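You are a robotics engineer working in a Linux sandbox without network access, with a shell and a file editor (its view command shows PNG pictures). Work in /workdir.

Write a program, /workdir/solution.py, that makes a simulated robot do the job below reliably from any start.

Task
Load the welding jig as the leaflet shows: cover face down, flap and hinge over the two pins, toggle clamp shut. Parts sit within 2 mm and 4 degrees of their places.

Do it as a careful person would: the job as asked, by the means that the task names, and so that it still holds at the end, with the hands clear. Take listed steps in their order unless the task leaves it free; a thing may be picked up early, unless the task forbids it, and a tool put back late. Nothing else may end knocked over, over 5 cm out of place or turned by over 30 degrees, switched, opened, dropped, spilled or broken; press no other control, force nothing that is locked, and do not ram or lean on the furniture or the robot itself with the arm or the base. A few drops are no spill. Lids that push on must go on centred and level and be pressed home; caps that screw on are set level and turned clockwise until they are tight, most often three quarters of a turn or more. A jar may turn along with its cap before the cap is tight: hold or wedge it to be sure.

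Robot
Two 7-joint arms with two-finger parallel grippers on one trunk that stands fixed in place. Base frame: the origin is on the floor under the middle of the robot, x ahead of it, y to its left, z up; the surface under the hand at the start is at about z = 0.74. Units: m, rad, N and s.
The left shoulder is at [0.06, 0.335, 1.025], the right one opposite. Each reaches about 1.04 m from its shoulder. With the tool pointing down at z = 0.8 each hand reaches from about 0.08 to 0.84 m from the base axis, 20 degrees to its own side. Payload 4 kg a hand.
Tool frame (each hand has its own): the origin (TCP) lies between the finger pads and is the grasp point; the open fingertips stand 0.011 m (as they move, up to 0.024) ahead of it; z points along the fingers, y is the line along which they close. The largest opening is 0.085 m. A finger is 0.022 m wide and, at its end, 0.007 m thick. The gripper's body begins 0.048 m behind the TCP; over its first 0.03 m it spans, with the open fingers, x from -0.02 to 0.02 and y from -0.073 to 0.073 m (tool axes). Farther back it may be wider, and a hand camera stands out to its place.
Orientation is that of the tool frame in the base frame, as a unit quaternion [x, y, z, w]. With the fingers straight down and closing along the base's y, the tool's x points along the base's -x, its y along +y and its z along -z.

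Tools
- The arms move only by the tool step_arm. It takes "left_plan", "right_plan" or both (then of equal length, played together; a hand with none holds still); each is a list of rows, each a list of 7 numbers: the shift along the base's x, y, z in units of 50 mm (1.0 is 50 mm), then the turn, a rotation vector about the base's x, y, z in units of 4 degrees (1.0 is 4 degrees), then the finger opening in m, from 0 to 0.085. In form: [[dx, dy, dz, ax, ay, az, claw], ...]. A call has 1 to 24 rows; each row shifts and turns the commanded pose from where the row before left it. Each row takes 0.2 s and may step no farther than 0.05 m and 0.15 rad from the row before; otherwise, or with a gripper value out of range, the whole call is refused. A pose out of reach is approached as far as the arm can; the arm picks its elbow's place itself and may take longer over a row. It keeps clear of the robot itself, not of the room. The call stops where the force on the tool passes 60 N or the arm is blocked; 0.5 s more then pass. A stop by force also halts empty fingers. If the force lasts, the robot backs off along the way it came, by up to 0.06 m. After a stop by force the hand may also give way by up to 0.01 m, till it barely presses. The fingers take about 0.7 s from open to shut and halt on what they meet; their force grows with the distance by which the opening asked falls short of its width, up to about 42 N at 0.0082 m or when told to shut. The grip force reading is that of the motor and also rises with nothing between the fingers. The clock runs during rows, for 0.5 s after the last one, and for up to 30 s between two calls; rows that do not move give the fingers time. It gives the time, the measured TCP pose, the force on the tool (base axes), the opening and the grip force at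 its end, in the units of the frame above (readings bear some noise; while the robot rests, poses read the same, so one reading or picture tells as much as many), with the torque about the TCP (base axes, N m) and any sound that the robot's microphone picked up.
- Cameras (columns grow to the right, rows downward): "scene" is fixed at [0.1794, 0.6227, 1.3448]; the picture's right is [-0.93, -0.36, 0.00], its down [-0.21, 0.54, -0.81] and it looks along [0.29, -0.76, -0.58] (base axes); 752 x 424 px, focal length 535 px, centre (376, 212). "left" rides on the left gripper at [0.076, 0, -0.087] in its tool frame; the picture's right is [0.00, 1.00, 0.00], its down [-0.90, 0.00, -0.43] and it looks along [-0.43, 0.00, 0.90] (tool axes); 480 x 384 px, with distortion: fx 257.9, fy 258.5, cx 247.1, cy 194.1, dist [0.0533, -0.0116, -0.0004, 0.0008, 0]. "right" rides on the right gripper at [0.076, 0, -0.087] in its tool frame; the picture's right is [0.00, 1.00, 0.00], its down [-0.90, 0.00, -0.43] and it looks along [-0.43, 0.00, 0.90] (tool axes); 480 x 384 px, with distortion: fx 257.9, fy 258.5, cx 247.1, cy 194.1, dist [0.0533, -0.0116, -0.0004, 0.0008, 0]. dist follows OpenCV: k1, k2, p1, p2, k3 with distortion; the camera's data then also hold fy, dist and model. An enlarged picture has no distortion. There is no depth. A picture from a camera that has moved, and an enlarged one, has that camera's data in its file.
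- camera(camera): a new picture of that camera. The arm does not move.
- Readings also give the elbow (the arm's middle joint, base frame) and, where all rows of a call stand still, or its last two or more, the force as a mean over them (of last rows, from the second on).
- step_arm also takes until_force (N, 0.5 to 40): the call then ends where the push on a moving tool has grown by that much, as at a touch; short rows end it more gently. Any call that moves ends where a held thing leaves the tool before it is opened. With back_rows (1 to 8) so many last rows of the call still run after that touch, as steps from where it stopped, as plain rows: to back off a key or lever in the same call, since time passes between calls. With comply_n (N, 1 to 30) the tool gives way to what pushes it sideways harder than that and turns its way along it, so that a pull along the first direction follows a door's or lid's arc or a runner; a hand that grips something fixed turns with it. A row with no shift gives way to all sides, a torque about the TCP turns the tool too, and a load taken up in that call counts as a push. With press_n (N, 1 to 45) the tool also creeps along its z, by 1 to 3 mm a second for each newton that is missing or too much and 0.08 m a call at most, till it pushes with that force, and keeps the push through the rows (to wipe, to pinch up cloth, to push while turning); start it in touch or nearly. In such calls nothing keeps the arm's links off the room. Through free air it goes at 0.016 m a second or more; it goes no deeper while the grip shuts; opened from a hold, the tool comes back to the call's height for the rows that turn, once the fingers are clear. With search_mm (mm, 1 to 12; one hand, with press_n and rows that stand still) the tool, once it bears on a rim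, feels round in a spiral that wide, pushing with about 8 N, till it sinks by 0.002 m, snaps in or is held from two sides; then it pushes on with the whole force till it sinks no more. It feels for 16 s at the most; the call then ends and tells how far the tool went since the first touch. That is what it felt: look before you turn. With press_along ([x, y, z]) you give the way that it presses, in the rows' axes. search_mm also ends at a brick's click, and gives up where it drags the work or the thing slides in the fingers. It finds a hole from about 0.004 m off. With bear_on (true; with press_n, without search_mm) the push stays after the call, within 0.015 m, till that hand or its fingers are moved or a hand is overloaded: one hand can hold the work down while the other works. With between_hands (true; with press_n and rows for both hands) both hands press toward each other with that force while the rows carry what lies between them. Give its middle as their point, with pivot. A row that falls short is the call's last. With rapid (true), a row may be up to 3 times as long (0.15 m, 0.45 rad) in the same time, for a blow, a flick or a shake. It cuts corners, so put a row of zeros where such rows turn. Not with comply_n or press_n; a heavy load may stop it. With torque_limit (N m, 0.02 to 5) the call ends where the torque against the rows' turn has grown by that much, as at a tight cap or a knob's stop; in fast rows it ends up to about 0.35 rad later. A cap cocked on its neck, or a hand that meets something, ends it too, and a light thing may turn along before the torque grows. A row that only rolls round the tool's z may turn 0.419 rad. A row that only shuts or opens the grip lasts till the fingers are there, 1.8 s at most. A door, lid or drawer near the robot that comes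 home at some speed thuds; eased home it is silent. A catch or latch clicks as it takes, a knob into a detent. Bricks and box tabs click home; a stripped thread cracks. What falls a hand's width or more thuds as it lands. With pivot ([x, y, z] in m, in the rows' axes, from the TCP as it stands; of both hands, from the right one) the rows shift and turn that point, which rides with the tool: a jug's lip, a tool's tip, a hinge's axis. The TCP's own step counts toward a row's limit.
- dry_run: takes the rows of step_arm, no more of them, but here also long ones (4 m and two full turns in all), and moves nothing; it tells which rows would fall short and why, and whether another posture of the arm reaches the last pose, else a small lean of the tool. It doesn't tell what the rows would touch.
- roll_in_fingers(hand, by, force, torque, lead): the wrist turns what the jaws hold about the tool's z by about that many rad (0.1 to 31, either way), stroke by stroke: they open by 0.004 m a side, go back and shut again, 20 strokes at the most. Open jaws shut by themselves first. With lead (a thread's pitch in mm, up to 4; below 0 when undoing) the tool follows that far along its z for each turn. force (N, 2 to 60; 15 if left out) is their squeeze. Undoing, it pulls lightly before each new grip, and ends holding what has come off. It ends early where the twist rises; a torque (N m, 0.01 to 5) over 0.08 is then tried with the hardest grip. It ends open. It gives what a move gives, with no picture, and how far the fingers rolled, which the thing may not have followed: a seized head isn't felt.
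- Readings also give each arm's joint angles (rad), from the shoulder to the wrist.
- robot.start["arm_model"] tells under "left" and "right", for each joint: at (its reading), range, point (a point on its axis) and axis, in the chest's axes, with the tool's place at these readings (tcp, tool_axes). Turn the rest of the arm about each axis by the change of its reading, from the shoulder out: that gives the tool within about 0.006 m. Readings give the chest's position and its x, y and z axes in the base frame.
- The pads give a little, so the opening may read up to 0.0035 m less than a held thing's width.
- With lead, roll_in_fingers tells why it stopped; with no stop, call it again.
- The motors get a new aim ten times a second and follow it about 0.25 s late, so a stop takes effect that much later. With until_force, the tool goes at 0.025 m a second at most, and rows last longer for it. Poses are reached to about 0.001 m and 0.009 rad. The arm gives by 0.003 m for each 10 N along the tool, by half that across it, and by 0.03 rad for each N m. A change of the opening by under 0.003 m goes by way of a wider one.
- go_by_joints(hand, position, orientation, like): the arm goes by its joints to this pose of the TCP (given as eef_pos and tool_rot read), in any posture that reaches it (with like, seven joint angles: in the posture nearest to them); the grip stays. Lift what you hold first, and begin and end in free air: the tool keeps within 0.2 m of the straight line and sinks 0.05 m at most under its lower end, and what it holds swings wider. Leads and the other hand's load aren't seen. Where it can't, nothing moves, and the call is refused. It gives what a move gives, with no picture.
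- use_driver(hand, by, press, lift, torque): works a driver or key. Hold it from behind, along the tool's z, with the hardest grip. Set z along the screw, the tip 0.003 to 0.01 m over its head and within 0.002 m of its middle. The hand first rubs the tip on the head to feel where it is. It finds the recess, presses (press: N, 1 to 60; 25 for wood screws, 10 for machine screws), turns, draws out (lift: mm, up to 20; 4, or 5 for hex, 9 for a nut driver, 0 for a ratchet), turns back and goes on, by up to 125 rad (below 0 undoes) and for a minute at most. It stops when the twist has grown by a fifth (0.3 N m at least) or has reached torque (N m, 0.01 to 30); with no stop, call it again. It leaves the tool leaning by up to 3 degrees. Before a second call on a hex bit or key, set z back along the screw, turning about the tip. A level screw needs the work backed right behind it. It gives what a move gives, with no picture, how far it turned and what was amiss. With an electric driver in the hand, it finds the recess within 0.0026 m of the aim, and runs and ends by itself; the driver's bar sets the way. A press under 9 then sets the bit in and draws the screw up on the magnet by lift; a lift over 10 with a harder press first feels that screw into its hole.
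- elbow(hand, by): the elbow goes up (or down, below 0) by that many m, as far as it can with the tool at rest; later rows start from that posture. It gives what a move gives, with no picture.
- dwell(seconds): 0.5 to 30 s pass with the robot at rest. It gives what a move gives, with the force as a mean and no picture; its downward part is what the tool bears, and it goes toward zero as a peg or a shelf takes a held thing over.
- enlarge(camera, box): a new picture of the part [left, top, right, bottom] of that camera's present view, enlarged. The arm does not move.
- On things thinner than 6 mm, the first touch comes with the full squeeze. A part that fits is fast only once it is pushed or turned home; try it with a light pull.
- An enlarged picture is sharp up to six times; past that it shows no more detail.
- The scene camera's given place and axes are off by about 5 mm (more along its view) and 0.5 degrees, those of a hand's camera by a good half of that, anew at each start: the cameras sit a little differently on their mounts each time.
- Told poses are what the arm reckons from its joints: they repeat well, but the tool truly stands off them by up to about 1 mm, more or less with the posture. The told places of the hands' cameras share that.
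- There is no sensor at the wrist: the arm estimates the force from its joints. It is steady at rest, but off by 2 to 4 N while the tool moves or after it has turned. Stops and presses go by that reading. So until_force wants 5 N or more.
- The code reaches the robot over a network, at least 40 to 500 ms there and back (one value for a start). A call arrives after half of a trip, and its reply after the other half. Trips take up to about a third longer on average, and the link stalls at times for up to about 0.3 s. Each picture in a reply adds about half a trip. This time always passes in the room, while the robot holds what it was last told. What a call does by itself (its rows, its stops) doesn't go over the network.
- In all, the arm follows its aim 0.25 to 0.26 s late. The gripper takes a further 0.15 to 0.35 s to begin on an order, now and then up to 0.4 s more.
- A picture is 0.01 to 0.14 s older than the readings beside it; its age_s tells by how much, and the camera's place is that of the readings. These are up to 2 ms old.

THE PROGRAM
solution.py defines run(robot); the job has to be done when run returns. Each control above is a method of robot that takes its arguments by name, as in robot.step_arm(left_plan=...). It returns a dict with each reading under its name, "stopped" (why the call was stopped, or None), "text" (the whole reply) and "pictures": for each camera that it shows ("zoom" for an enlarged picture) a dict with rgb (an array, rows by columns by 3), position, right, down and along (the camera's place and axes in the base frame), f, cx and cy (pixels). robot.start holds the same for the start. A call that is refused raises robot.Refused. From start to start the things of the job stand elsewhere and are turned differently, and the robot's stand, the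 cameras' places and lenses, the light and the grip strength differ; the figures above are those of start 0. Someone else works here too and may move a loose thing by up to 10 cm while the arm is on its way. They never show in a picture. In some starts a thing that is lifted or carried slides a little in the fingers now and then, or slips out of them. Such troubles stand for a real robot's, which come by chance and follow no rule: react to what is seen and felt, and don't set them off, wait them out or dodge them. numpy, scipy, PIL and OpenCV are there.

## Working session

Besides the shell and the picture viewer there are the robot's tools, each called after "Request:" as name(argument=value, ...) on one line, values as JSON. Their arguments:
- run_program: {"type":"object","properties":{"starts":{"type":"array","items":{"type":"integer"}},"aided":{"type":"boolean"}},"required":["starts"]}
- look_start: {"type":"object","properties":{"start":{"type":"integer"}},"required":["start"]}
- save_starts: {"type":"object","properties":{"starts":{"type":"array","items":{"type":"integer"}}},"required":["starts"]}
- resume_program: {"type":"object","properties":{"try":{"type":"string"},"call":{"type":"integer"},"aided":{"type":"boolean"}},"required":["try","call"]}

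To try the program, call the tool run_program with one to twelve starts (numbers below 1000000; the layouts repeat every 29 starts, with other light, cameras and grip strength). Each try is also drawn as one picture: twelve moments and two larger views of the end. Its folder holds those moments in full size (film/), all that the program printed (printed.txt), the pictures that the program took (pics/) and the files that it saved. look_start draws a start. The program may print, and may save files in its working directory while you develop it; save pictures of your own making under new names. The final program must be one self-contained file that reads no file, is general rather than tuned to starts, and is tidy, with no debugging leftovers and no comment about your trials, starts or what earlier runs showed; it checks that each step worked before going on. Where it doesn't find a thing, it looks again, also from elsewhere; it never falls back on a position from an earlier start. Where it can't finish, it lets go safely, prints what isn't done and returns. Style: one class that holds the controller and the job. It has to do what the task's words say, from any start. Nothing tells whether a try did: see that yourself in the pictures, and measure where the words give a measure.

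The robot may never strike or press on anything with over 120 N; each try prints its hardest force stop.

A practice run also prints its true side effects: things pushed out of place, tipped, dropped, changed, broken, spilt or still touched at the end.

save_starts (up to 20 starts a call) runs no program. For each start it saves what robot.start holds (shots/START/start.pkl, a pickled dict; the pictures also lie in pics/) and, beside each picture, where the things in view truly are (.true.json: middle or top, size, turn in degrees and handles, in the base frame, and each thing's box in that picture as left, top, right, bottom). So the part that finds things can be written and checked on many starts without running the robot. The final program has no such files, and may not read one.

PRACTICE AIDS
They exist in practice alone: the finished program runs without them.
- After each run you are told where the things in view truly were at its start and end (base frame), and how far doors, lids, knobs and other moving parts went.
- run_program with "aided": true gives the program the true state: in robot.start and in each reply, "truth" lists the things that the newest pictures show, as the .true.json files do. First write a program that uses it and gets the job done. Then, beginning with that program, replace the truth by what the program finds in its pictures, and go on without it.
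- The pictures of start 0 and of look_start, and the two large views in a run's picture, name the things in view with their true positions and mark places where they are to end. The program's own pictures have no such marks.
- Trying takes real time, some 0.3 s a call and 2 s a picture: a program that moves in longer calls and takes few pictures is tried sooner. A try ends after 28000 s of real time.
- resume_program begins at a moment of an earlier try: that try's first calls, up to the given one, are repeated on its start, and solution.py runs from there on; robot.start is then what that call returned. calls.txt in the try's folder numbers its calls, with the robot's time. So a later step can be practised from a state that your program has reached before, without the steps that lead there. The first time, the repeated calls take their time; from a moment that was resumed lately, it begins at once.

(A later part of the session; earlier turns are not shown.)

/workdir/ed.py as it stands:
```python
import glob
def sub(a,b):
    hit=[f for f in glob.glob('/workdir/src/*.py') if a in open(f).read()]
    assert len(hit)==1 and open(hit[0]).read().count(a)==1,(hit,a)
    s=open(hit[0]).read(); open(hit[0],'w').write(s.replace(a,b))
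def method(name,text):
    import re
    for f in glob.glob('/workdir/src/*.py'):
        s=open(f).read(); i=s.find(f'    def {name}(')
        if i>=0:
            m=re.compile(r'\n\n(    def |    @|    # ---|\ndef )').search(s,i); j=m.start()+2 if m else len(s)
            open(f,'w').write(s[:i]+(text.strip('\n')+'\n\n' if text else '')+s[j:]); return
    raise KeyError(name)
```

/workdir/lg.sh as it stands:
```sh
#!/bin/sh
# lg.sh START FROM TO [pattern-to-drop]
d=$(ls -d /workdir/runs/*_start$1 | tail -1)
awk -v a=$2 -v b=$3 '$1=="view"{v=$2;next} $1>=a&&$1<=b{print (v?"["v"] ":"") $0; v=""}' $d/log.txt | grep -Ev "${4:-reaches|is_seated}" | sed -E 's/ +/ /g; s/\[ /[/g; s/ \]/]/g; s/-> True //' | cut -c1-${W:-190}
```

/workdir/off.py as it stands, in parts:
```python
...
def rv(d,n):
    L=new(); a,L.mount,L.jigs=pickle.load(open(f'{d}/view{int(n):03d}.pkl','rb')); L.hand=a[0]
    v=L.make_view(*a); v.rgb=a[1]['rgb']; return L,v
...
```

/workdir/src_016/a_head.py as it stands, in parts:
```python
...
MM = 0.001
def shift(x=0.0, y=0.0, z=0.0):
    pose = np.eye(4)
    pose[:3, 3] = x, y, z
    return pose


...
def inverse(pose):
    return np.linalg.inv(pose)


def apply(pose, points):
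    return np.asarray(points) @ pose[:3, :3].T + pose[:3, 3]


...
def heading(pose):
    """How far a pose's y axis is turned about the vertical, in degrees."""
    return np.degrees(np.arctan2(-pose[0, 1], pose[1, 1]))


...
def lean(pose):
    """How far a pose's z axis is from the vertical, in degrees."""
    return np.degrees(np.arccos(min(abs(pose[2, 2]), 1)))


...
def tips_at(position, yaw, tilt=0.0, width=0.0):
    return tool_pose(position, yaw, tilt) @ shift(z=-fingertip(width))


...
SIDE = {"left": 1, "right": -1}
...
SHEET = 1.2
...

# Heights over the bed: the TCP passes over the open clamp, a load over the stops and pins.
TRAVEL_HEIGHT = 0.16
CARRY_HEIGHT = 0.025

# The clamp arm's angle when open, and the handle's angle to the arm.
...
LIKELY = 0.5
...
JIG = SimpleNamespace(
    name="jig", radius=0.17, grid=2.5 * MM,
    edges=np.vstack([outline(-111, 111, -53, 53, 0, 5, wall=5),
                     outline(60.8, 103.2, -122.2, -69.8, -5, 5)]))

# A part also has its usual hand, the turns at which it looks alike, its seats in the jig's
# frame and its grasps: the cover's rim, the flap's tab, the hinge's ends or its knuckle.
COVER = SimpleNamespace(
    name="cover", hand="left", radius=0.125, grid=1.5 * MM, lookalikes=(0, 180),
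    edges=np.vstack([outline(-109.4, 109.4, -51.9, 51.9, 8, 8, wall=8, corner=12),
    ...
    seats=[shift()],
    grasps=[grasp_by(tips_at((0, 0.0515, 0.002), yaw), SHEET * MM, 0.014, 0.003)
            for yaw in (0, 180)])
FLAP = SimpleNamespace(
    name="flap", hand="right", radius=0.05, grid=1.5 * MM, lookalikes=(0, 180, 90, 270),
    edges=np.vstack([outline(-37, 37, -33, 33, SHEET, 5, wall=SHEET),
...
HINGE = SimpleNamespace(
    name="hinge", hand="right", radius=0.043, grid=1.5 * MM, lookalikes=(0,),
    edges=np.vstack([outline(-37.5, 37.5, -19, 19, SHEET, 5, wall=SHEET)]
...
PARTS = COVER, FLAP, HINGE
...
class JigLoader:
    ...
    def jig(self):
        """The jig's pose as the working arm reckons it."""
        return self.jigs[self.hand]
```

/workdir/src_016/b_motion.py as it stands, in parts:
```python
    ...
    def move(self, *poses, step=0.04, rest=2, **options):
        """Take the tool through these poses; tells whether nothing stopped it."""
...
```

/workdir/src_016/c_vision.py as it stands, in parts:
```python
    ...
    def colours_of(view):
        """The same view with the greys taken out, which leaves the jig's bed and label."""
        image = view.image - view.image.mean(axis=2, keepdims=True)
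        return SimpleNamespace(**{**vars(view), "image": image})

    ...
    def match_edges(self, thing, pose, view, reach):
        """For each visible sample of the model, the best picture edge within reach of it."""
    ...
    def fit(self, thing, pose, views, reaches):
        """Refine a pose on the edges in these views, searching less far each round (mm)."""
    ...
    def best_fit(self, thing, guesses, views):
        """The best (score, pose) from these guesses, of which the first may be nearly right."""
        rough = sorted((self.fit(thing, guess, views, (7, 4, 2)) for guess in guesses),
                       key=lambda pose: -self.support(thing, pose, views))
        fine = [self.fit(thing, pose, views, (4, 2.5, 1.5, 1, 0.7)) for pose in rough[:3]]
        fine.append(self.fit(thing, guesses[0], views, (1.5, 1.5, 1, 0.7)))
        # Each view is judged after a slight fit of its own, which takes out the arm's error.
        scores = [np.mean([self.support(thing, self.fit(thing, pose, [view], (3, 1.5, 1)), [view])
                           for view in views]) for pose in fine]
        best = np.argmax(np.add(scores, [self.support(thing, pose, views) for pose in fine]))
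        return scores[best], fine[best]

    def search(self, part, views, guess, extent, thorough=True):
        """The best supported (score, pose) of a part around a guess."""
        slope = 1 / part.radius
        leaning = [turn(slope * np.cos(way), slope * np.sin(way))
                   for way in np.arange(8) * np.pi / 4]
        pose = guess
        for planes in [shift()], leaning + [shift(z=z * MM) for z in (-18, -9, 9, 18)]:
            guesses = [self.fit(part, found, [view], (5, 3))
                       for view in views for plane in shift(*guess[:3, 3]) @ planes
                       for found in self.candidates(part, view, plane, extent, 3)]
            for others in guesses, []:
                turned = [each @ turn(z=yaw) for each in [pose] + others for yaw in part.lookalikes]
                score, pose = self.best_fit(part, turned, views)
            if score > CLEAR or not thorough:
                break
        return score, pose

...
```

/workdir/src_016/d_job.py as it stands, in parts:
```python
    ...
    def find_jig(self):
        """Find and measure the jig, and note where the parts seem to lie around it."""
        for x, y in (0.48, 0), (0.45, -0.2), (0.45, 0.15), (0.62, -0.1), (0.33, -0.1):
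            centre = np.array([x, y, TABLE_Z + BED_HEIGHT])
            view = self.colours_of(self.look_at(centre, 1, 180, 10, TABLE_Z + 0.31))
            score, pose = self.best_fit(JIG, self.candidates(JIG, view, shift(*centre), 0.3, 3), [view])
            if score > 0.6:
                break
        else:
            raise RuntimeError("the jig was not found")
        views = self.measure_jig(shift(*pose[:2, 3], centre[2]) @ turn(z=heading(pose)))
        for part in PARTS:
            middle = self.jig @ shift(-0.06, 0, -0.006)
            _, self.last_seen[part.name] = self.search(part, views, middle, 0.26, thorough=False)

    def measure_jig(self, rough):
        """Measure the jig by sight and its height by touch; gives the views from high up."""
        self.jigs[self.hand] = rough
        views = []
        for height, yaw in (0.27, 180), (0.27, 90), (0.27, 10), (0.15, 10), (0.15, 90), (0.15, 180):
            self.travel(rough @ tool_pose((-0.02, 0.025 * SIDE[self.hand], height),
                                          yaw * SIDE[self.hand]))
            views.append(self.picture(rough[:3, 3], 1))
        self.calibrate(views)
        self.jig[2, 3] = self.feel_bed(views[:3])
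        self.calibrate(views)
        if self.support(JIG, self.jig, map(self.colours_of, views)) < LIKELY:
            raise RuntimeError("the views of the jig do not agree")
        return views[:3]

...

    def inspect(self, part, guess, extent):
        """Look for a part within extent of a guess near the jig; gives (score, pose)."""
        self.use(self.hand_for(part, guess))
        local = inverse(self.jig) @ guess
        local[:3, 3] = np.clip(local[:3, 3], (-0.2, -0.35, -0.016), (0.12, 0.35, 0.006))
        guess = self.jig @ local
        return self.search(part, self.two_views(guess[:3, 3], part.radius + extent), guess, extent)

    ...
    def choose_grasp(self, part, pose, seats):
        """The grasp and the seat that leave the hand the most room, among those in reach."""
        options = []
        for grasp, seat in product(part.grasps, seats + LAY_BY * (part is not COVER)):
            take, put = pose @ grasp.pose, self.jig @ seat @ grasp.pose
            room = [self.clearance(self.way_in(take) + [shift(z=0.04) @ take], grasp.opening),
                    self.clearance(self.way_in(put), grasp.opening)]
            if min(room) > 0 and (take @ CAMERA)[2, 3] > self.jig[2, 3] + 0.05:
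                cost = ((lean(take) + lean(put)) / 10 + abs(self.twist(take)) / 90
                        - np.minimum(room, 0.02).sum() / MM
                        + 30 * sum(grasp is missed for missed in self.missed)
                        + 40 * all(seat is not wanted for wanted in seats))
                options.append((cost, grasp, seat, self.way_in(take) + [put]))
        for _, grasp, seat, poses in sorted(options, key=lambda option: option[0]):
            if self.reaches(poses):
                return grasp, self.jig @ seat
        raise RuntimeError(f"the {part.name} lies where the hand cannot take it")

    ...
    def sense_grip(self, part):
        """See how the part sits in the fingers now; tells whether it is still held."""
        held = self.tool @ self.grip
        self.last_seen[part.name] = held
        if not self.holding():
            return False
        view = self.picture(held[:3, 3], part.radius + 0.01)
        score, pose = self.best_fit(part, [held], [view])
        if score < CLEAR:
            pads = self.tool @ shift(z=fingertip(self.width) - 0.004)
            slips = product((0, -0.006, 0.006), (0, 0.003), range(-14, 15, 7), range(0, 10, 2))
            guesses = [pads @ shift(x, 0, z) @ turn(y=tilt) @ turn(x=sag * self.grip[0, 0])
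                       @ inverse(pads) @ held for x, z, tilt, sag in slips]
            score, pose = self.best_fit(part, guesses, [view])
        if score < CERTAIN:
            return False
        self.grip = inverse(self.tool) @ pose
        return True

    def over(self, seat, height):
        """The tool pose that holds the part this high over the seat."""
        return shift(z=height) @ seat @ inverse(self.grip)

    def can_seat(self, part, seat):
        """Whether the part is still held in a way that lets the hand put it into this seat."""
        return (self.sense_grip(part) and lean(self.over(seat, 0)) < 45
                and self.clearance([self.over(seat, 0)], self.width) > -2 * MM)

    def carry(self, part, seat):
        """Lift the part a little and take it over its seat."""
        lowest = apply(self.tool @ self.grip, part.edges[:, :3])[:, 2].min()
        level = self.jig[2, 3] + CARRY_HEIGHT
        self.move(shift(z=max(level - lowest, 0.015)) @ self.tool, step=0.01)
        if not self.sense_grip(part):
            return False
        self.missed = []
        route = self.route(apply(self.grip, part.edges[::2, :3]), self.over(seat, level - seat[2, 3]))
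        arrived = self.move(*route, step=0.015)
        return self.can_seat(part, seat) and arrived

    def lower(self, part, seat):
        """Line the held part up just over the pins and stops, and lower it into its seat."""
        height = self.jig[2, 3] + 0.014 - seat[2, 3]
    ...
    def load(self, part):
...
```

```bash
cd /workdir && ./lg.sh 5 100 420 'reaches|move.*[0-9] $|best_fit|route|calibrate|choose|== (locate|transfer)' | cut -c1-170
```

```text
[15] 101 move Jv<[80. -20. 160.] h180.0 [0. -0.]> err [0. -0.4 -3.1] [-0.3 0.1 0.2] F[0.2, -0.2, -0.8] w0.0 
101 feel_bed (v10, v11, v12) -> 0.7557
 104 move Jv<[66.8 164.2 180.] h170.1 [-0. -5.]> err [-0. 0.3 -0.4] [0.1 0.1 -0.2] F[-0.7, 0.0, 0.3] w0.0848 
[16] 109 move Jv<[0.2 190.2 180.] h90.1 [0. 20.]> err [0. -0.8 -0.2] [-0.2 -0.1 0.2] F[-0.6, 1.0, -1.4] w0.0848 
109 inspect cover J<[0.2 175.8 3.9] h-0.1 [0.5 -0.3]> 0.025 -> (0.8678, J<[-0.2 175.3 4.4] h0.0 [-0.6 -0.7]>)
 116 move Jv<[-1.8 228.1 160.] h-180.0 [0.6 0.7]> Jv<[-1.8 228.1 130.] h-180.0 [0.6 0.7]> err [-0.3 0.7 -0.1] [-0.1 0.2 0.] F[0.2, -0.4, -0.4] w0.0135 
 120 move Jv<[-0.9 227.4 60.] h-180.0 [0.6 0.7]> err [0.1 -0.1 -0.1] [-0.1 0.2 0.] F[-0.7, 1.7, 0.7] w0.0135 
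 124 move Jv<[-0.5 227.1 30.] h-180.0 [0.6 0.7]> err [0.3 -0.3 -0.2] [-0.1 0.2 0.] F[0.0, -1.5, 0.8] w0.0135 
 127 move F[-0.3, -0.9, 1.2] w0.0013 
127 pick cover J<[-0.2 175.3 4.4] h0.0 [-0.6 -0.7]> -> True
 129 move Jv<[-0.1 226.6 51.3] h-179.9 [0.2 0.8]> err [-0.1 0.9 0.1] [-0.2 0.1 -0.] F[0.7, -1.2, -2.1] w0.002 
129 sense_grip cover v<[0. 56.6 25.4] h180.0 [12.1 0.7]> w0.002
 134 move Jv<[0. 56.6 50.4] h180.0 [12.1 0.7]> -> False err [-0.3 58.6 -0.3] [4. -0.1 -0.1] F[0.2, -1.0, -1.4] w0.0 STOP row 10: the held thing left the tool; the command
134 sense_grip cover -> False v<[0. 56.6 25.4] h180.0 [12.1 0.7]> w0.0
134 == set_down 
 136 move F[-0.4, -1.7, -1.4] w0.0139 
 138 move Jv<[-0.5 119.1 70.2] h-180.0 [8. 0.9]> err [-0.4 -0.2 0.5] [-0.1 0. 0.1] F[-0.3, -1.8, -0.5] w0.0139 
 139 move Jv<[-1.8 130.2 149.4] h-180.0 [8. 0.9]> Jv<[-1.8 130.2 160.] h-180.0 [8. 0.9]> err [0.8 0.3 -0.3] [-0.1 -0.1 0.] F[0.0, -1.2, -1.5] w0.0139 
 141 move Jv<[65. 49. 180.] h170.1 [-0. -5.]> err [-1. -0.2 -0.1] [0.4 0.1 0.1] F[0.7, -0.3, -0.7] w0.0851 
[20] 146 move Jv<[-0.4 75. 180.] h90.1 [0. 20.]> err [0.8 -0.2 0.3] [-0.1 -0.2 -0.4] F[-0.7, -0.3, -0.5] w0.0851 
146 inspect cover J<[-0.4 60.5 20.8] h-0.1 [4. -0.1]> 0.025 -> (0.8479, J<[0.1 127.7 -0.2] h0.0 [17.4 -0.8]>)
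 150 move Jv<[0.1 141.6 180.] h90.1 [0. 20.]> err [-0.3 0.3 -0.4] [0. -0.1 0.] F[-0.9, 0.1, 0.0] w0.0851 
[22] 155 move Jv<[69. 115.6 180.] h170.1 [-0. -5.]> err [-0.5 0. -1.1] [-0.2 0.3 0.4] F[-1.0, -0.9, 0.3] w0.0851 
155 inspect cover J<[0.1 127.7 -0.2] h0.0 [17.4 -0.8]> 0.025 -> (0.8281, J<[0.4 127.5 0.1] h0.2 [17.4 -0.8]>)
 160 move Jv<[-1.4 139. 160.] h-179.8 [-17.4 0.8]> Jv<[-1.4 139. 136.] h-179.8 [-17.4 0.8]> err [-0.4 0. 1.] [0.1 0.2 -0.2] F[2.8, -0.7, 0.1] w0.0145 
 164 move Jv<[-0.5 159.8 69.2] h-179.8 [-17.4 0.8]> err [0.4 0.3 -0.2] [0.1 -0.3 -0.3] F[-0.6, -0.2, 0.4] w0.0145 
 169 move Jv<[-0.1 168.8 40.5] h-179.8 [-17.4 0.8]> err [-0.2 -0.1 0.7] [-0.2 0.2 0.2] F[-0.4, 1.1, 0.3] w0.0145 
 171 move F[-0.5, 3.1, 0.4] w0.0013 
171 pick cover J<[0.4 127.5 0.1] h0.2 [17.4 -0.8]> -> True
 173 move Jv<[-0.2 169.5 76.3] h-179.8 [-17.2 0.6]> err [0.1 -0.7 0.1] [-0. -0. 0.1] F[-0.8, 0.1, -3.9] w0.002 
173 sense_grip cover -> False v<[-0.2 51.6 26.9] h-179.9 [0.2 -0.3]> w0.002
173 == set_down 
 179 move Jv<[-0.1 168.8 8.3] h-179.7 [-17.2 0.6]> -> False err [0.3 0.9 33.6] [-0.1 0. -0.1] F[0.3, 1.4, 0.6] w0.0013 STOP row 14: the force on the tool changed by as mu
 181 move F[1.9, 1.5, 0.5] w0.0139 
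 183 move Jv<[0. 162.7 60.8] h-179.8 [-17.1 0.6]> err [-0.3 0.2 -0.3] [-0. -0.1 -0.] F[0.2, 1.2, -1.2] w0.0139 
 185 move Jv<[-0.8 139.1 137.3] h-179.8 [-17.1 0.6]> Jv<[-0.8 139.1 160.] h-179.8 [-17.1 0.6]> err [-0.4 -0.4 0.7] [-0.1 -0.1 -0.1] F[1.1, 1.8, -0.7] w0.0139 
 187 move Jv<[66. 116.2 180.] h170.1 [-0. -5.]> err [0.1 0.5 -0.6] [0.4 0.1 0.1] F[-0.2, 0.3, 0.3] w0.0851 
[26] 192 move Jv<[0.6 142.2 180.] h90.1 [0. 20.]> err [0.3 -0.6 -0.3] [-0.1 0.1 -0.1] F[-0.6, 0.4, 0.0] w0.0851 
192 inspect cover J<[0.6 127.7 35.2] h0.2 [17.5 -0.8]> 0.025 -> (0.8088, J<[1. 127.3 0.5] h0.2 [17.8 -0.9]>)
 201 move Jv<[1. 141.3 180.] h90.1 [0. 20.]> err [-0.1 0.3 -0.4] [-0.1 0.1 -0.1] F[-0.3, 1.1, 0.6] w0.0851 
[28] 206 move Jv<[69.5 115.3 180.] h170.1 [-0. -5.]> err [-1.1 -0.1 -0.5] [0. -0.1 0.1] F[-0.5, 1.7, -0.4] w0.0851 
206 inspect cover J<[1. 127.3 0.5] h0.2 [17.8 -0.9]> 0.025 -> (0.8404, J<[0.9 127.5 0.2] h0.2 [17.7 -0.8]>)
 216 move Jv<[-1. 138.1 160.] h0.2 [17.7 -0.8]> Jv<[-1. 138.1 136.1] h0.2 [17.7 -0.8]> err [0.3 1.1 0.5] [-0.1 -0.2 0.1] F[-2.1, 2.5, 1.7] w0.0145 
 220 move Jv<[-0. 159.4 69.5] h0.2 [17.7 -0.8]> err [-0.6 -0.7 -0.4] [-0.1 -0.2 0.1] F[1.0, -0.5, 1.3] w0.0145 
 225 move Jv<[0.4 168.5 40.9] h0.2 [17.7 -0.8]> err [-0. -0.4 0.1] [0. 0.2 -0.3] F[-0.2, 0.9, 0.1] w0.0145 
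 228 move F[-0.7, 3.0, 1.7] w0.0013 
228 pick cover J<[0.9 127.5 0.2] h0.2 [17.7 -0.8]> -> True
 230 move Jv<[0.7 169.5 76.3] h0.1 [17.8 -0.7]> err [-0.1 -1.6 -0.5] [0. 0. -0.2] F[-0.9, 0.1, -1.6] w0.002 
230 sense_grip cover -> False v<[-0. 51.1 26.5] h-0.4 [-0. 0.1]> w0.002
230 == set_down 
 235 move Jv<[0.6 167.9 8.3] h-0.2 [17.8 -0.7]> -> False err [-0.1 1.5 33.4] [-0. -0. 0.1] F[1.2, 1.6, 0.1] w0.0013 STOP row 14: the force on the tool changed by as much 
 238 move F[0.0, 0.5, 1.0] w0.0139 
 240 move Jv<[-0.1 162.2 60.7] h-0.1 [17.9 -0.7]> err [0.4 -0.3 0.2] [-0.1 0. -0.] F[0.1, 0.7, -1.1] w0.0139 
 241 move Jv<[-1. 137.6 136.8] h-0.1 [17.9 -0.7]> Jv<[-1. 137.6 160.] h-0.1 [17.9 -0.7]> err [-0.3 -0.6 -0.1] [-0.2 0. -0.] F[0.6, 1.6, -0.8] w0.0139 
 246 move Jv<[1.1 141.9 180.] h90.1 [0. 20.]> err [0.8 0.8 -0.2] [-0.1 0.2 -0.2] F[2.4, -0.6, -1.9] w0.0851 
[32] 251 move Jv<[66.5 115.9 180.] h170.1 [-0. -5.]> err [0.4 0.1 -0.8] [-0.1 0.2 0.] F[1.9, -0.9, -1.4] w0.0851 
251 inspect cover J<[1.1 127.3 34.9] h0.2 [17.8 -0.8]> 0.025 -> (0.8453, J<[1.1 127.7 0.5] h0.2 [17.8 -0.9]>)
 254 move Jv<[69.6 115.7 180.] h170.1 [-0. -5.]> err [-0.6 -0.6 -0.2] [-0.1 0.2 0.] F[1.1, 0.4, -1.3] w0.0851 
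[34] 259 move Jv<[1.1 141.7 180.] h90.1 [0. 20.]> err [-0.4 0.1 0.2] [-0.2 -0.1 0.2] F[1.9, -0.3, -1.2] w0.0851 
259 inspect cover J<[1.1 127.7 0.5] h0.2 [17.8 -0.9]> 0.025 -> (0.8323, J<[0.7 127.6 0.6] h0.2 [17.6 -0.9]>)
 266 move Jv<[-1.3 138.4 160.] h-179.8 [-17.6 0.9]> Jv<[-1.3 138.4 136.5] h-179.8 [-17.6 0.9]> err [0.6 1. 0.9] [0.3 0.1 0.1] F[3.3, -0.6, -0.5] w0.0145 
 270 move Jv<[-0.3 159.6 69.8] h-179.8 [-17.6 0.9]> err [-0.7 -1.1 -0.5] [-0.3 0.2 0.1] F[-0.5, 0.6, 0.9] w0.0145 
 274 move Jv<[0.1 168.7 41.2] h-179.8 [-17.6 0.9]> err [-0.3 -0.3 -0.1] [0.1 -0.1 -0.1] F[0.6, 0.6, 0.3] w0.0145 
 277 move F[1.5, 3.5, -1.7] w0.0013 
277 pick cover J<[0.7 127.6 0.6] h0.2 [17.6 -0.9]> -> True
 279 move Jv<[0.1 169.3 76.] h-179.9 [-17.8 1.]> err [-0.6 -0.7 -0.1] [-0. -0. 0.1] F[0.4, 1.7, -2.7] w0.002 
279 sense_grip cover -> False v<[-0.3 51.2 26.3] h180.0 [-0.1 0.1]> w0.002
279 == set_down 
 285 move Jv<[-0.5 168.6 8.3] h-179.8 [-17.8 1.1]> -> False err [0.4 0.7 33.7] [-0.1 -0.1 -0.1] F[0.1, 0.4, 0.9] w0.0013 STOP row 14: the force on the tool changed by as 
 287 move F[-0.3, -1.8, 0.4] w0.0139 
 289 move Jv<[-0.7 162.5 61.] h-179.9 [-17.7 1.2]> err [0. -0.1 -0.2] [-0. 0. 0.] F[0.5, 0.5, 0.6] w0.0139 
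 291 move Jv<[-2.3 138.2 137.2] h-179.9 [-17.7 1.2]> Jv<[-2.3 138.2 160.] h-179.9 [-17.7 1.2]> err [0.5 0. 0.2] [-0.1 0. -0.1] F[0.7, 0.8, -0.2] w0.0139 
 293 move Jv<[65.7 116.4 180.] h170.1 [-0. -5.]> err [-0.1 -0.1 -0.4] [0.1 -0.1 -0.] F[-1.9, -1.8, 0.0] w0.0851 
[38] 298 move Jv<[0.3 142.4 180.] h90.1 [0. 20.]> err [-0.4 0.4 -0.2] [0.2 0.2 -0.1] F[-1.0, 0.1, -0.5] w0.0851 
298 inspect cover J<[0.3 127.8 35.2] h0.3 [17.7 -0.9]> 0.025 -> (0.848, J<[0.8 127.4 -0.4] h0.2 [17.6 -0.7]>)
 301 move Jv<[0.7 141.3 180.] h90.1 [0. 20.]> err [-0.6 0.3 -0.1] [-0. -0.2 -0.1] F[-2.0, -0.1, -0.6] w0.0851 
[40] 306 move Jv<[69.8 115.3 180.] h170.1 [-0. -5.]> err [1.1 -0.7 -0.5] [-0.1 -0.2 0.2] F[-1.0, -0.6, 0.1] w0.0851 
306 inspect cover J<[0.8 127.4 -0.4] h0.2 [17.6 -0.7]> 0.025 -> (0.848, J<[0.5 127.6 -0.4] h0.1 [17.4 -0.6]>)
 316 move Jv<[-0.8 139.1 160.] h0.1 [17.4 -0.6]> Jv<[-0.8 139.1 135.4] h0.1 [17.4 -0.6]> err [-1. -0.7 0.5] [0. 0.1 0.] F[-3.0, -0.2, 1.1] w0.0145 
 320 move Jv<[-0.1 160. 68.6] h0.1 [17.4 -0.6]> err [0.2 -0.6 -0.5] [-0.1 -0.4 -0.] F[0.9, 1.2, -0.5] w0.0145 
 325 move Jv<[0.2 169. 40.] h0.1 [17.4 -0.6]> err [0.1 0.6 0.] [0.1 0.1 0.] F[0.3, 0.0, 0.3] w0.0145 
 328 move F[-0.3, 1.3, 0.5] w0.0013 
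328 pick cover J<[0.5 127.6 -0.4] h0.1 [17.4 -0.6]> -> True
 330 move Jv<[0.4 170. 75.2] h0.1 [17.5 -0.5]> err [0. -0.2 0.2] [0.1 0. -0.1] F[0.4, 1.3, -2.9] w0.0017 
330 sense_grip cover v<[0.1 53.9 25.] h-0.1 [-5.1 -0.6]> w0.0017
 334 move Jv<[0.1 53.9 50.] h-0.1 [-5.1 -0.6]> err [-0.6 -0.2 -0.3] [-0.4 -0. 0.2] F[0.9, 1.3, -2.4] w0.0017 
334 sense_grip cover v<[-0.3 54.1 25.2] h0.0 [-5.8 -0.6]> w0.0017
334 == lower cover J<[0. 0. 0.] h0.0 [0. 0.]>
 337 move Jv<[-0.3 54.1 39.2] h0.0 [-5.8 -0.6]> err [0.1 -0.3 -0.2] [0.1 0.1 -0.4] F[0.6, 0.7, -2.9] w0.0017 
337 sense_grip cover v<[-0.3 54.4 25.1] h0.1 [-6. -0.6]> w0.0017
 340 move Jv<[-0.3 54.4 39.1] h0.1 [-6. -0.6]> err [0.4 0.5 0.4] [0.4 0.1 0.1] F[1.9, 1.0, -2.6] w0.0017 
340 sense_grip cover v<[-0.3 54.3 25.2] h0.0 [-6.2 -0.6]> w0.0017
 342 move Jv<[-0.3 54.3 39.2] h0.0 [-6.2 -0.6]> err [-0.1 -0.3 0.2] [-0.5 -0.1 0.1] F[1.2, 0.3, -3.0] w0.0017 
342 sense_grip cover v<[-0.3 54.2 25.3] h0.0 [-6.4 -0.6]> w0.0017
 346 move Jv<[-0.3 54.2 24.8] h0.0 [-6.4 -0.6]> err [-0. 0.2 0.9] [0.2 0. 0.1] F[1.1, 2.0, 3.6] w0.0017 
346 sense_grip cover v<[-0.2 54.2 24.4] h0.1 [-6.4 -0.7]> w0.0017
 350 move F[-0.1, -0.6, 1.6] w0.0139 
 352 move Jv<[-0.5 56.7 45.6] h0.2 [-6.3 -0.6]> err [-0.8 -0.6 -1.] [-0. -0. 0.] F[1.4, -0.9, -0.3] w0.0139 
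 354 move Jv<[-1.3 65.5 125.1] h0.2 [-6.3 -0.6]> Jv<[-1.3 65.5 160.] h0.2 [-6.3 -0.6]> err [0.5 0.1 0.2] [0. -0.1 0.] F[1.0, 0.1, 0.8] w0.0139 
 358 move Jv<[0.1 14.2 180.] h90.1 [0. 20.]> err [0.8 -0.6 -0.5] [0. -0.2 -0.4] F[0.0, -1.6, 0.0] w0.0851 
[49] 363 move Jv<[68.8 -11.8 180.] h170.1 [-0. -5.]> err [-1.1 0.1 -0.6] [0. -0.1 0.2] F[0.1, -2.3, 0.1] w0.0851 
363 inspect cover J<[0.1 0.3 0.2] h0.1 [0.2 0.]> 0.025 -> (0.8142, J<[-0.2 -0.3 0.4] h-0.1 [-0.1 -0.6]>)
 374 move Jv<[67.7 -11.6 294.3] h170.3 [-0. -5.]> Jv<[-101.1 431. 294.3] h90.1 [-0. -0.]> err [-0.1 -0.1 0.1] [-0. -0. 0.2] F[0.5, -2.9, 1.4] w0.0851 
 377 move Jv<[-100.9 -146.5 160.] h-90.0 [0. 20.]> err [-0.4 -1. -0.2] [-0.2 0.2 0.1] F[0.1, 1.3, -1.5] w0.0848 
[51] 382 move Jv<[-41.1 -120.4 160.] h-170.0 [0. -5.]> err [-0.2 -0.1 -0.4] [-0.1 -0.2 -0.1] F[1.5, -0.6, 0.7] w0.0848 
382 inspect flap J<[-100.9 -131. -4.4] h-8.4 [14.8 3.8]> 0.025 -> (0.9076, J<[-100.9 -130.7 -5.2] h-8.3 [14.3 3.7]>)
 391 move Jv<[-115. -135.3 160.] h-8.3 [14.3 -6.3]> Jv<[-115. -135.3 125.7] h-8.3 [14.3 -6.3]> err [0.9 1.1 0.3] [-0. 0.1 0.1] F[3.1, 2.5, -3.9] w0.0106 
 396 move Jv<[-104.9 -119.3 58.2] h-8.3 [14.3 -6.3]> err [-0.3 0.5 0.3] [-0.1 0.1 0.1] F[1.1, 0.1, 0.2] w0.0106 
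 400 move Jv<[-100.6 -112.5 29.4] h-8.3 [14.3 -6.3]> err [0.4 0.6 -0.4] [0.4 -0.1 0.1] F[-0.7, 0.6, 0.8] w0.0106 
 403 move F[-1.5, 0.0, 0.8] w0.0013 
403 pick flap J<[-100.9 -130.7 -5.2] h-8.3 [14.3 3.7]> -> True
 405 move Jv<[-100.3 -112.1 68.2] h-8.2 [14.7 -6.3]> err [0.3 0.2 0.] [0.1 -0. 0.] F[0.0, 0.9, 0.0] w0.0013 
405 sense_grip flap v<[-4.3 25.8 27.4] h0.1 [-0.6 -10.5]> w0.0013
 410 move Jv<[-110. -20. 68.2] h-8.2 [14.9 -6.3]> Jv<[-44.3 25.8 52.4] h0.1 [-0.6 -10.5]> err [-0.8 -1.3 0.9] [-0.3 -0.2 -0.1] F[-1.8, -0.3, -1.0] w0.0013 
410 sense_grip flap v<[-4.1 25.7 26.7] h-0.0 [-1.3 -10.3]> w0.0013
410 == lower flap J<[-40. 0. 0.] h0.0 [0. 0.]>
 413 move Jv<[-44.1 25.7 40.7] h-0.0 [-1.3 -10.3]> err [0.5 0.9 -0.2] [0.1 0.2 0.1] F[1.6, -0.8, -0.3] w0.0013 
413 sense_grip flap v<[-4.2 26. 26.9] h0.1 [-1.3 -10.4]> w0.0013
 416 move Jv<[-44.2 26. 40.9] h0.1 [-1.3 -10.4]> err [-0.2 -0.3 0.3] [-0. -0.2 -0.1] F[0.1, -1.7, 1.1] w0.0013 
416 sense_grip flap v<[-4.2 25.8 27.1] h0.1 [-0.9 -10.3]> w0.0013
 420 move Jv<[-44.2 25.8 26.6] h0.1 [-0.9 -10.3]> err [0.7 0.6 1.7] [-0.1 0.1 -0.2] F[0.4, 1.5, 3.7] w0.0013 
420 sense_grip flap v<[-4.3 25.6 27.2] h0.2 [-0.9 -10.7]> w0.0013
```

```bash
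cd /workdir && for d in runs/01[3-6]_*; do echo "$d $(grep -E 'sense_grip cover|== transfer cover' $d/log.txt | sed -E 's/.*== transfer.*/|/; s/.*sense_grip cover -> (.)[a-z]+ v<\[ *[-0-9.]+ +[-0-9.]+ +([-0-9.]+) *\] h[-0-9.]+ \[ *-?([0-9.]+) .* w0.0?0?([0-9]*)/\1\2:\3:\4/' | awk '/\|/{n=0} n++<3' | tr '\n' ' ')"; done; grep -h "left the tool" runs/01[3-6]_*/log.txt | sed -E 's/ +/ /g' | cut -c1-210; python - <<'E'
import json
t=json.load(open('/workdir/shots/0/pics/000_scene.true.json'))
for x in (t if isinstance(t,list) else t['things']):
    if 'cover' in x['name'] or 'hinge' in x['name'] or 'flap' in x['name']: print(x)
E
```

```text
runs/013_start4 | 105 sense_grip cover -> None | 130 sense_grip cover -> None | 156 sense_grip cover -> None | 182 sense_grip cover -> None | 208 sense_grip cover -> None | 235 sense_grip cover -> None | 261 sense_grip cover -> None 
runs/014_start4 | 102 sense_grip cover -> v<[-1.  50.4 31.9] h179.8 [-4.9  0.4]> 106 sense_grip cover -> None | 137 sense_grip cover -> v<[ 0.2 50.2 31.1] h179.7 [-4.3  0.2]> 138 sense_grip cover -> v<[ 0.3 50.3 31.1] h179.8 [-5.7  0.4]> 
runs/015_start0 | T26.1:2.6:11 T25.4:3.8:11 
runs/015_start1 
runs/015_start2 | T26.6:4.4:15 T26.5:4.9:15 
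runs/015_start3 | T27.:4.8:17 T25.9:6.4:17 
runs/015_start5 | T26.:13.6:2 T25.2:12.8:23 | T26.3:11.1:2 T26.3:11.1:2 | T26.4:6.7:17 T25.4:7.5:17 
runs/015_start6 
runs/016_start0 | T25.5:4.:11 T25.7:4.2:11 
runs/016_start1 | T25.5:3.4:12 F25.5:3.4:24 | T26.4:4.2:12 T26.5:5.4:15 
runs/016_start10 | T26.7:2.6:12 T25.9:4.:12 
runs/016_start11 | T26.7:5.:13 T26.6:5.7:16 
runs/016_start12 | T25.6:3.8:13 F25.6:3.8: | T25.2:3.1:13 T25.3:3.8:13 
runs/016_start5 | T25.4:12.1:2 F25.4:12.1: | F26.9:0.2:2 | F26.5:0.:2 | F26.3:0.1:2 | T25.:5.1:17 T25.2:5.8:17 
runs/016_start6 | T25.5:4.:13 T25.5:4.6:13 
runs/016_start7 | T26.8:1.9:13 T25.7:3.6:13 
runs/016_start8 | T25.7:5.1:16 T25.7:5.7:16 
runs/016_start9 | T25.6:4.2:11 T25.8:4.6:15 
 106 move Jv<[ 1. 52.9 52.5] h179.7 [4.9 0.4]> -> False err [-0.5 0.4 1. ] [-0.1 0.2 -0.2] F[0.9, 0.1, -0.9] w0.0 STOP stopped in row 11 (left hand): the held thing left the tool; the commanded pose is now the 
 186 move Jv<[-150. -20. 53.1] h-179.6 [0.7 0.3]> Jv<[-38.4 26.3 53.1] h-179.6 [0.7 0.3]> -> False err [-0.4 0.5 -0.2] [-0. 0.1 0.4] F[0.1, -2.1, 0.5] w0.0 STOP stopped in row 21 (right hand): the held thing le
 272 move Jv<[-48.8 18.4 44.5] h-178.3 [-10.9 3. ]> -> False err [8.8 6.5 9.5] [-11.1 2.9 -1.4] F[0.5, -1.1, -0.8] w0.0 STOP stopped in row 1 (right hand): the held thing left the tool; the commanded pose is no
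 195 move Jv<[ 30. -20. 52.7] h179.8 [-0.1 0.2]> Jv<[-40.5 26.4 53.2] h0.0 [-1. 0.3]> -> False err [ 20.3 -14.9 -0.5] [ 0.4 -0.2 -54.7] F[-2.3, 1.5, 1.3] w0.0 STOP row 2: the held thing left the tool; the comma
 317 move Jv<[ 50.4 -201.6 38.1] h-90.3 [-0.1 -0.1]> -> False err [-0.1 0.3 -0.8] [ 0. 0.2 -0. ] F[1.2, -1.5, 0.3] w0.0601 STOP row 5: the held thing left the tool; the commanded 
 138 move Jv<[ 0.7 56.5 51. ] h179.8 [13.6 1. ]> -> False err [ -0. 112.6 -2.9] [11.5 0.6 -0.8] F[0.5, 3.2, -1.5] w0.0023 STOP row 9: the held thing left the tool; the commanded p 
 180 move Jv<[ 0.7 55.7 51.3] h179.9 [11.1 1. ]> -> False err [ -0. 108. 7.1] [16.4 0.7 -0.6] F[0.8, 4.4, -1.4] w0.002 STOP row 6: the held thing left the tool; the commanded p 
 64 move Jv<[ 60.1 -126.5 51.8] h-179.8 [-0.9 0.2]> -> False err [ 7.9 73.4 -0.9] [-0. -0.2 58.6] F[0.6, -1.2, -3.6] w0.0 STOP row 7: the held thing left the tool; the commanded 
 97 move Jv<[ 60.6 -126.2 53.1] h-179.9 [-0.9 -0.4]> -> False err [ 7.8 59. 0. ] [-0.4 -0.4 46.7] F[1.2, -1.2, -0.7] w0.0 STOP row 8: the held thing left the tool; the commanded 
 249 move Jv<[ 30. -20. 52.3] h-179.6 [0.2 0.2]> Jv<[-40.1 26.2 52.5] h0.1 [-0.8 0.3]> -> False err [ 44.6 -28.8 0.2] [ 0.5 -0.6 -111. ] F[-1.8, -0.8, 0.9] w0.0 STOP row 19: the held thing left the tool; the co
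 139 move Jv<[ 0.6 53.7 50.6] h180.0 [3.8 0.2]> -> False err [-1.2 74.3 -0. ] [ 1.8 -0.2 0. ] F[0.5, -1.1, -2.2] w0.0 STOP row 9: the held thing left the tool; the commanded p 
 248 move Jv<[-110. -20. 52.] h45.3 [-0.4 -0.2]> Jv<[-40.7 25.5 54.2] h-179.9 [ 0.2 -0.1]> -> False err [-93.4 -94.5 -2. ] [ 0.4 -0.5 -134.8] F[0.2, -2.2, -2.9] w0.0 STOP row 11: the held thing left the tool; t
 134 move Jv<[ 0. 56.6 50.4] h180.0 [12.1 0.7]> -> False err [-0.3 58.6 -0.3] [ 4. -0.1 -0.1] F[0.2, -1.0, -1.4] w0.0 STOP row 10: the held thing left the tool; the commanded 
{'name': 'pressed cover', 'centre': [0.431, 0.165, 0.764], 'size': [0.105, 0.22, 0.008], 'yaw': 90.0, 'tilt': 180, 'foot_top_z': [0.76, 0.768], 'box': [244, 288, 409, 382]}
{'name': 'tabbed flap', 'centre': [0.479, -0.014, 0.764], 'size': [0.066, 0.074, 0.017], 'yaw': -167.0, 'tilt': 0, 'foot_top_z': [0.756, 0.773], 'box': [324, 238, 369, 269]}
{'name': 'flat hinge', 'centre': [0.481, -0.215, 0.759], 'size': [0.038, 0.075, 0.005], 'yaw': -90.0, 'tilt': 0, 'foot_top_z': [0.756, 0.761], 'box': [365, 184, 406, 202]}
```

```bash
cd /workdir && ./lg.sh 1 180 197 | cut -c1-200; ./lg.sh 9 156 170 | cut -c1-200
```

```text
[33] 180 move Jv<[-0.8 227.5 59.3] h-180.0 [0.6 0.7]> err [-0.3 0.1 0.] [0.3 0. 0.1] F[0.5, -0.1, -1.6] w0.0136 
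[34] 180 best_fit cover -> (0.8385, J<[0.2 175.2 3.6] h0.3 [0.5 -0.9]>)
 183 move Jv<[-0.4 227.2 29.3] h-180.0 [0.6 0.7]> err [1. 0.6 0.4] [-0.1 -0.1 0.1] F[-1.1, -0.9, 2.6] w0.0136 
 185 move F[-0.8, -0.6, 2.2] w0.0012 
185 pick cover J<[-0.1 175.4 3.6] h0.0 [-0.6 -0.7]> -> True
 187 move Jv<[0.6 227.9 51.4] h-179.9 [0.6 0.9]> err [0. -0.1 -0.1] [0.1 0.1 0.] F[-1.4, 0.0, -0.9] w0.0012 
[35] 187 best_fit cover -> (0.8636, J<[0.6 176. 23.1] h0.4 [2.9 -0.5]>)
187 sense_grip cover v<[0.6 53.2 25.5] h179.7 [3.4 0.3]> w0.0012
187 route arr Jv<[0.6 53.2 50.5] h179.7 [3.4 0.3]> -> (Jv<[0.6 53.2 50.5] h179.7 [3.4 0.3]>)
 190 move Jv<[0.6 53.2 50.5] h179.7 [3.4 0.3]> -> False err [0.2 114.7 10.4] [11.4 0.2 -2.2] F[0.9, 4.6, 0.2] w0.0024 STOP row 11: the arm was blocked; the commanded pose is n 
[36] 190 best_fit cover -> (0.5021, J<[-1.5 120.8 28.] h-0.7 [13.9 1.9]>)
190 best_fit cover -> (0.6683, J<[-7.5 126.9 17.] h-3.7 [24.8 6.3]>)
190 sense_grip cover -> False v<[0.6 53.2 25.5] h179.7 [3.4 0.3]> w0.0024
190 == set_down 
 193 move Jv<[1.1 167.9 8.3] h177.5 [-8. -0.2]> -> False err [-0.5 6.8 33.8] [0.2 0.3 1.2] F[0.8, 3.2, -0.8] w0.0015 STOP row 8: the force on the tool changed by as much as w 
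 195 move F[-0.9, 0.8, 0.0] w0.0139 
 196 move Jv<[0.6 170.7 61.9] h178.2 [-8.3 -0.5]> err [-0.3 -0.5 0.] [-0. 0. 0.] F[-1.9, 0.1, -0.7] w0.0139 
 197 move Jv<[0.9 159.2 141.1] h178.2 [-8.3 -0.5]> Jv<[0.9 159.2 160.] h178.2 [-8.3 -0.5]> err [-0.3 0.2 0.5] [-0. -0.1 -0.] F[-1.6, 0.0, -0.1] w0.0139 
197 == locate cover
[28] 156 move Jv<[-75.9 -170. 160.] h-170.1 [0. -5.]> err [-0.9 0.2 -1.1] [-0.3 -0.1 -0.2] F[-0.6, -1.8, 0.7] w0.0851 
[29] 156 best_fit flap -> (0.8722, J<[-137.6 -180.7 -7.1] h48.8 [-14.6 -0.1]>)
156 best_fit flap -> (0.8718, J<[-137.6 -180.7 -7.1] h48.8 [-14.6 -0.1]>)
156 inspect flap J<[-138. -180.8 -8.2] h48.7 [-14. 0.3]> 0.025 -> (0.8718, J<[-137.6 -180.7 -7.1] h48.8 [-14.6 -0.1]>)
156 == transfer flap J<[-137.6 -180.7 -7.1] h48.8 [-14.6 -0.1]>
156 choose_grasp flap J<[-137.6 -180.7 -7.1] h48.8 [-14.6 -0.1]> (<[-40. 0. 0.] h-0.0 [0. 0.]>) -> (v<[4.2 26. 28.9] h180.0 [-0. -10.]>, J<[-40. 0. 0.] h-0.0 [0. 0.]>)
 160 move Jv<[-166.6 -126.8 160.] h-131.2 [14.6 -9.9]> Jv<[-166.6 -126.8 109.6] h-131.2 [14.6 -9.9]> err [0.8 0.4 0.3] [-0. 0. -0.1] F[0.1, -1.9, 1.9] w0.0104 
 164 move Jv<[-161.4 -147.4 42.8] h-131.2 [14.6 -9.9]> err [-0.6 -0.4 -0.2] [-0. 0. -0.1] F[-0.2, -0.1, -1.5] w0.0104 
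[30] 164 best_fit flap -> (0.312, J<[-137.7 -180.3 -7.7] h47.0 [-13.3 -6.2]>)
164 pick flap J<[-137.6 -180.7 -7.1] h48.8 [-14.6 -0.1]> -> False
164 == set_down 
 166 move F[0.3, 0.1, -1.9] w0.0104 
 167 move Jv<[-163.4 -141.7 61.7] h-131.3 [14.6 -9.9]> err [0.7 0.5 0.4] [0.2 -0.1 -0.] F[-0.8, 0.8, -2.4] w0.0104 
 168 move Jv<[-169.2 -118.2 137.9] h-131.3 [14.6 -9.9]> Jv<[-169.2 -118.2 160.] h-131.3 [14.6 -9.9]> err [-0.8 -0.1 -0.8] [0.3 0. 0.3] F[1.3, 0.8, -3.5] w0.0104 
168 == locate flap
```

```bash
cd /workdir && python - <<'E'
from ed import *
method('support','''
    def support(self, thing, pose, views, reaches=()):
        """The share of the model's visible edges that the views bear out, each after its own fit."""
        found = seen = 0
        for view in views:
            match = self.match_edges(thing, self.fit(thing, pose, [view], reaches), view, 1.5 * MM)
            if match:
                error = np.maximum(np.abs(match.offset) - match.slack, 0)
                found += match.strength @ np.exp(-(error / (0.3 * MM + 0.5 * match.pixel)) ** 2)
                seen += len(error)
        return found / max(seen, (0.75 * len(views) - 0.25) * len(thing.edges))
''')
sub('''        scores = [np.mean([self.support(thing, self.fit(thing, pose, [view], (3, 1.5, 1)), [view])
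                           for view in views]) for pose in fine]
''','''        scores = [self.support(thing, pose, views, (3, 1.5, 1)) for pose in fine]
''')
sub('''self.support(JIG, self.jig, map(self.colours_of, views)) < LIKELY''','''self.support(JIG, self.jig, [self.colours_of(view) for view in views]) < 0.5''')
sub(''', extent, thorough=True):''',''', extent):''')
sub(''' or not thorough:''',''':''')
sub('''            middle = self.jig @ shift(-0.06, 0, -0.006)
            _, self.last_seen[part.name] = self.search(part, views, middle, 0.26, thorough=False)
''','''            _, self.last_seen[part.name] = self.search(
                part, views, self.jig @ shift(-0.06, 0.13 * SIDE[part.hand], -0.004), 0.17)
''')
method('carry','''
    def carry(self, part, seat):
        """Lift the part, and again by as much as it sags, and take it over its seat."""
        level = self.jig[2, 3] + part.lift
        for least in 0.015, 0:
            lowest = apply(self.tool @ self.grip, part.edges[:, :3])[:, 2].min()
            self.move(shift(z=max(level - lowest, least)) @ self.tool, step=0.01)
            if not self.sense_grip(part):
                return False
        self.missed = []
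        route = self.route(apply(self.grip, part.edges[::2, :3]), self.over(seat, level - seat[2, 3]))
        arrived = self.move(*route, step=0.015)
        return self.can_seat(part, seat) and arrived
''')
sub('''# Heights over the bed: the TCP passes over the open clamp, a load over the stops and pins.
TRAVEL_HEIGHT = 0.16
CARRY_HEIGHT = 0.025
''','''# At this height over the bed the TCP passes over the open clamp.
TRAVEL_HEIGHT = 0.16
''')
sub('''# A part also has its usual hand, the turns at which it looks alike, its seats in the jig's
# frame and its grasps: the cover's rim, the flap's tab, the hinge's ends or its knuckle.
''','''# A part also has its usual hand, the height over the bed at which it is carried, the turns at
# which it looks alike, its seats in the jig's frame and its grasps: the cover's rim, the flap's
# tab, the hinge's ends or its knuckle.
''')
sub('''radius=0.125, grid=1.5 * MM, ''','''radius=0.125, grid=1.5 * MM, lift=0.045, ''')
sub('''radius=0.05, grid=1.5 * MM, ''','''radius=0.05, grid=1.5 * MM, lift=0.028, ''')
sub('''radius=0.043, grid=1.5 * MM, ''','''radius=0.043, grid=1.5 * MM, lift=0.025, ''')
sub('''tips_at((0, 0.0515, 0.002), yaw), SHEET * MM, 0.014, 0.003)''','''tips_at((0, 0.0515, 0.3 * MM), yaw), SHEET * MM, 0.014, 0.004)''')
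sub('''[shift(z=0.04) @ take]''','''[shift(z=0.045) @ take]''')
sub('''range(-14, 15, 7), range(0, 10, 2))''','''range(-14, 15, 7), range(0, 22, 3))''')
E
cat > t16.py <<'E'
from off import *
def one(d):
    L=rv(d,8)[0]; L.hand='right'; V=[rv(d,n)[1] for n in (2,3,4)]; out=[d[-7:]]
    for th in PARTS:
        t0=time.time(); s,p=L.search(th,V,L.jig@shift(-0.06,0.13*SIDE[th.hand],-0.004),0.17); e=inverse(L.jig)@p
        out.append(f"{s:.2f} {np.rint(e[:3,3]*1000)} h{heading(e):.0f} l{lean(e):.0f} {time.time()-t0:.0f}s")
    return ' | '.join(out)
for r in Pool(2).imap(one,sorted(glob.glob('runs/016_*'))): print(r)
E
python t16.py
```

```text
_start0 | 0.87 [ -0. 176.   4.] h-0 l1 2s | 0.88 [48. -4.  1.] h-77 l0 1s | 0.95 [  50. -204.    1.] h-0 l1 1s
_start1 | 0.87 [ -0. 175.   3.] h-0 l1 2s | 0.75 [ -58. -217.   -1.] h97 l23 9s | 0.95 [  50. -205.    0.] h-0 l1 1s
start10 | 0.89 [ -0. 175.   4.] h-0 l1 2s | 0.92 [-160. -162.  -16.] h-32 l1 1s | 0.94 [  50. -205.    1.] h-0 l1 1s
start11 | 0.90 [ -0. 176.   4.] h0 l0 2s | 0.78 [ -95. -141.   -5.] h151 l6 9s | 0.95 [  50. -205.    1.] h-0 l0 1s
start12 | 0.91 [ -0. 176.   4.] h-0 l1 2s | 0.86 [-161. -179.  -16.] h-134 l1 1s | 0.95 [  50. -205.    0.] h-0 l0 1s
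_start5 | 0.88 [ -0. 175.   4.] h-0 l1 2s | 0.82 [-101. -131.   -5.] h-8 l15 9s | 0.95 [  50. -205.    0.] h-0 l0 1s
_start6 | 0.90 [ -0. 176.   4.] h-0 l1 2s | 0.74 [ -60. -177.   -2.] h175 l28 13s | 0.95 [  50. -204.    1.] h-0 l0 1s
_start7 | 0.89 [ -0. 175.   4.] h-0 l1 3s | 0.83 [-155. -162.  -16.] h-174 l1 1s | 0.96 [  50. -205.    0.] h-0 l0 1s
_start8 | 0.88 [ -0. 176.   3.] h0 l1 2s | 0.94 [41. 17.  1.] h-43 l0 1s | 0.95 [  50. -205.    1.] h0 l0 1s
_start9 | 0.86 [ -0. 176.   3.] h-0 l1 3s | 0.86 [-137. -181.   -8.] h49 l14 1s | 0.93 [  50. -205.   -0.] h0 l1 1s
```

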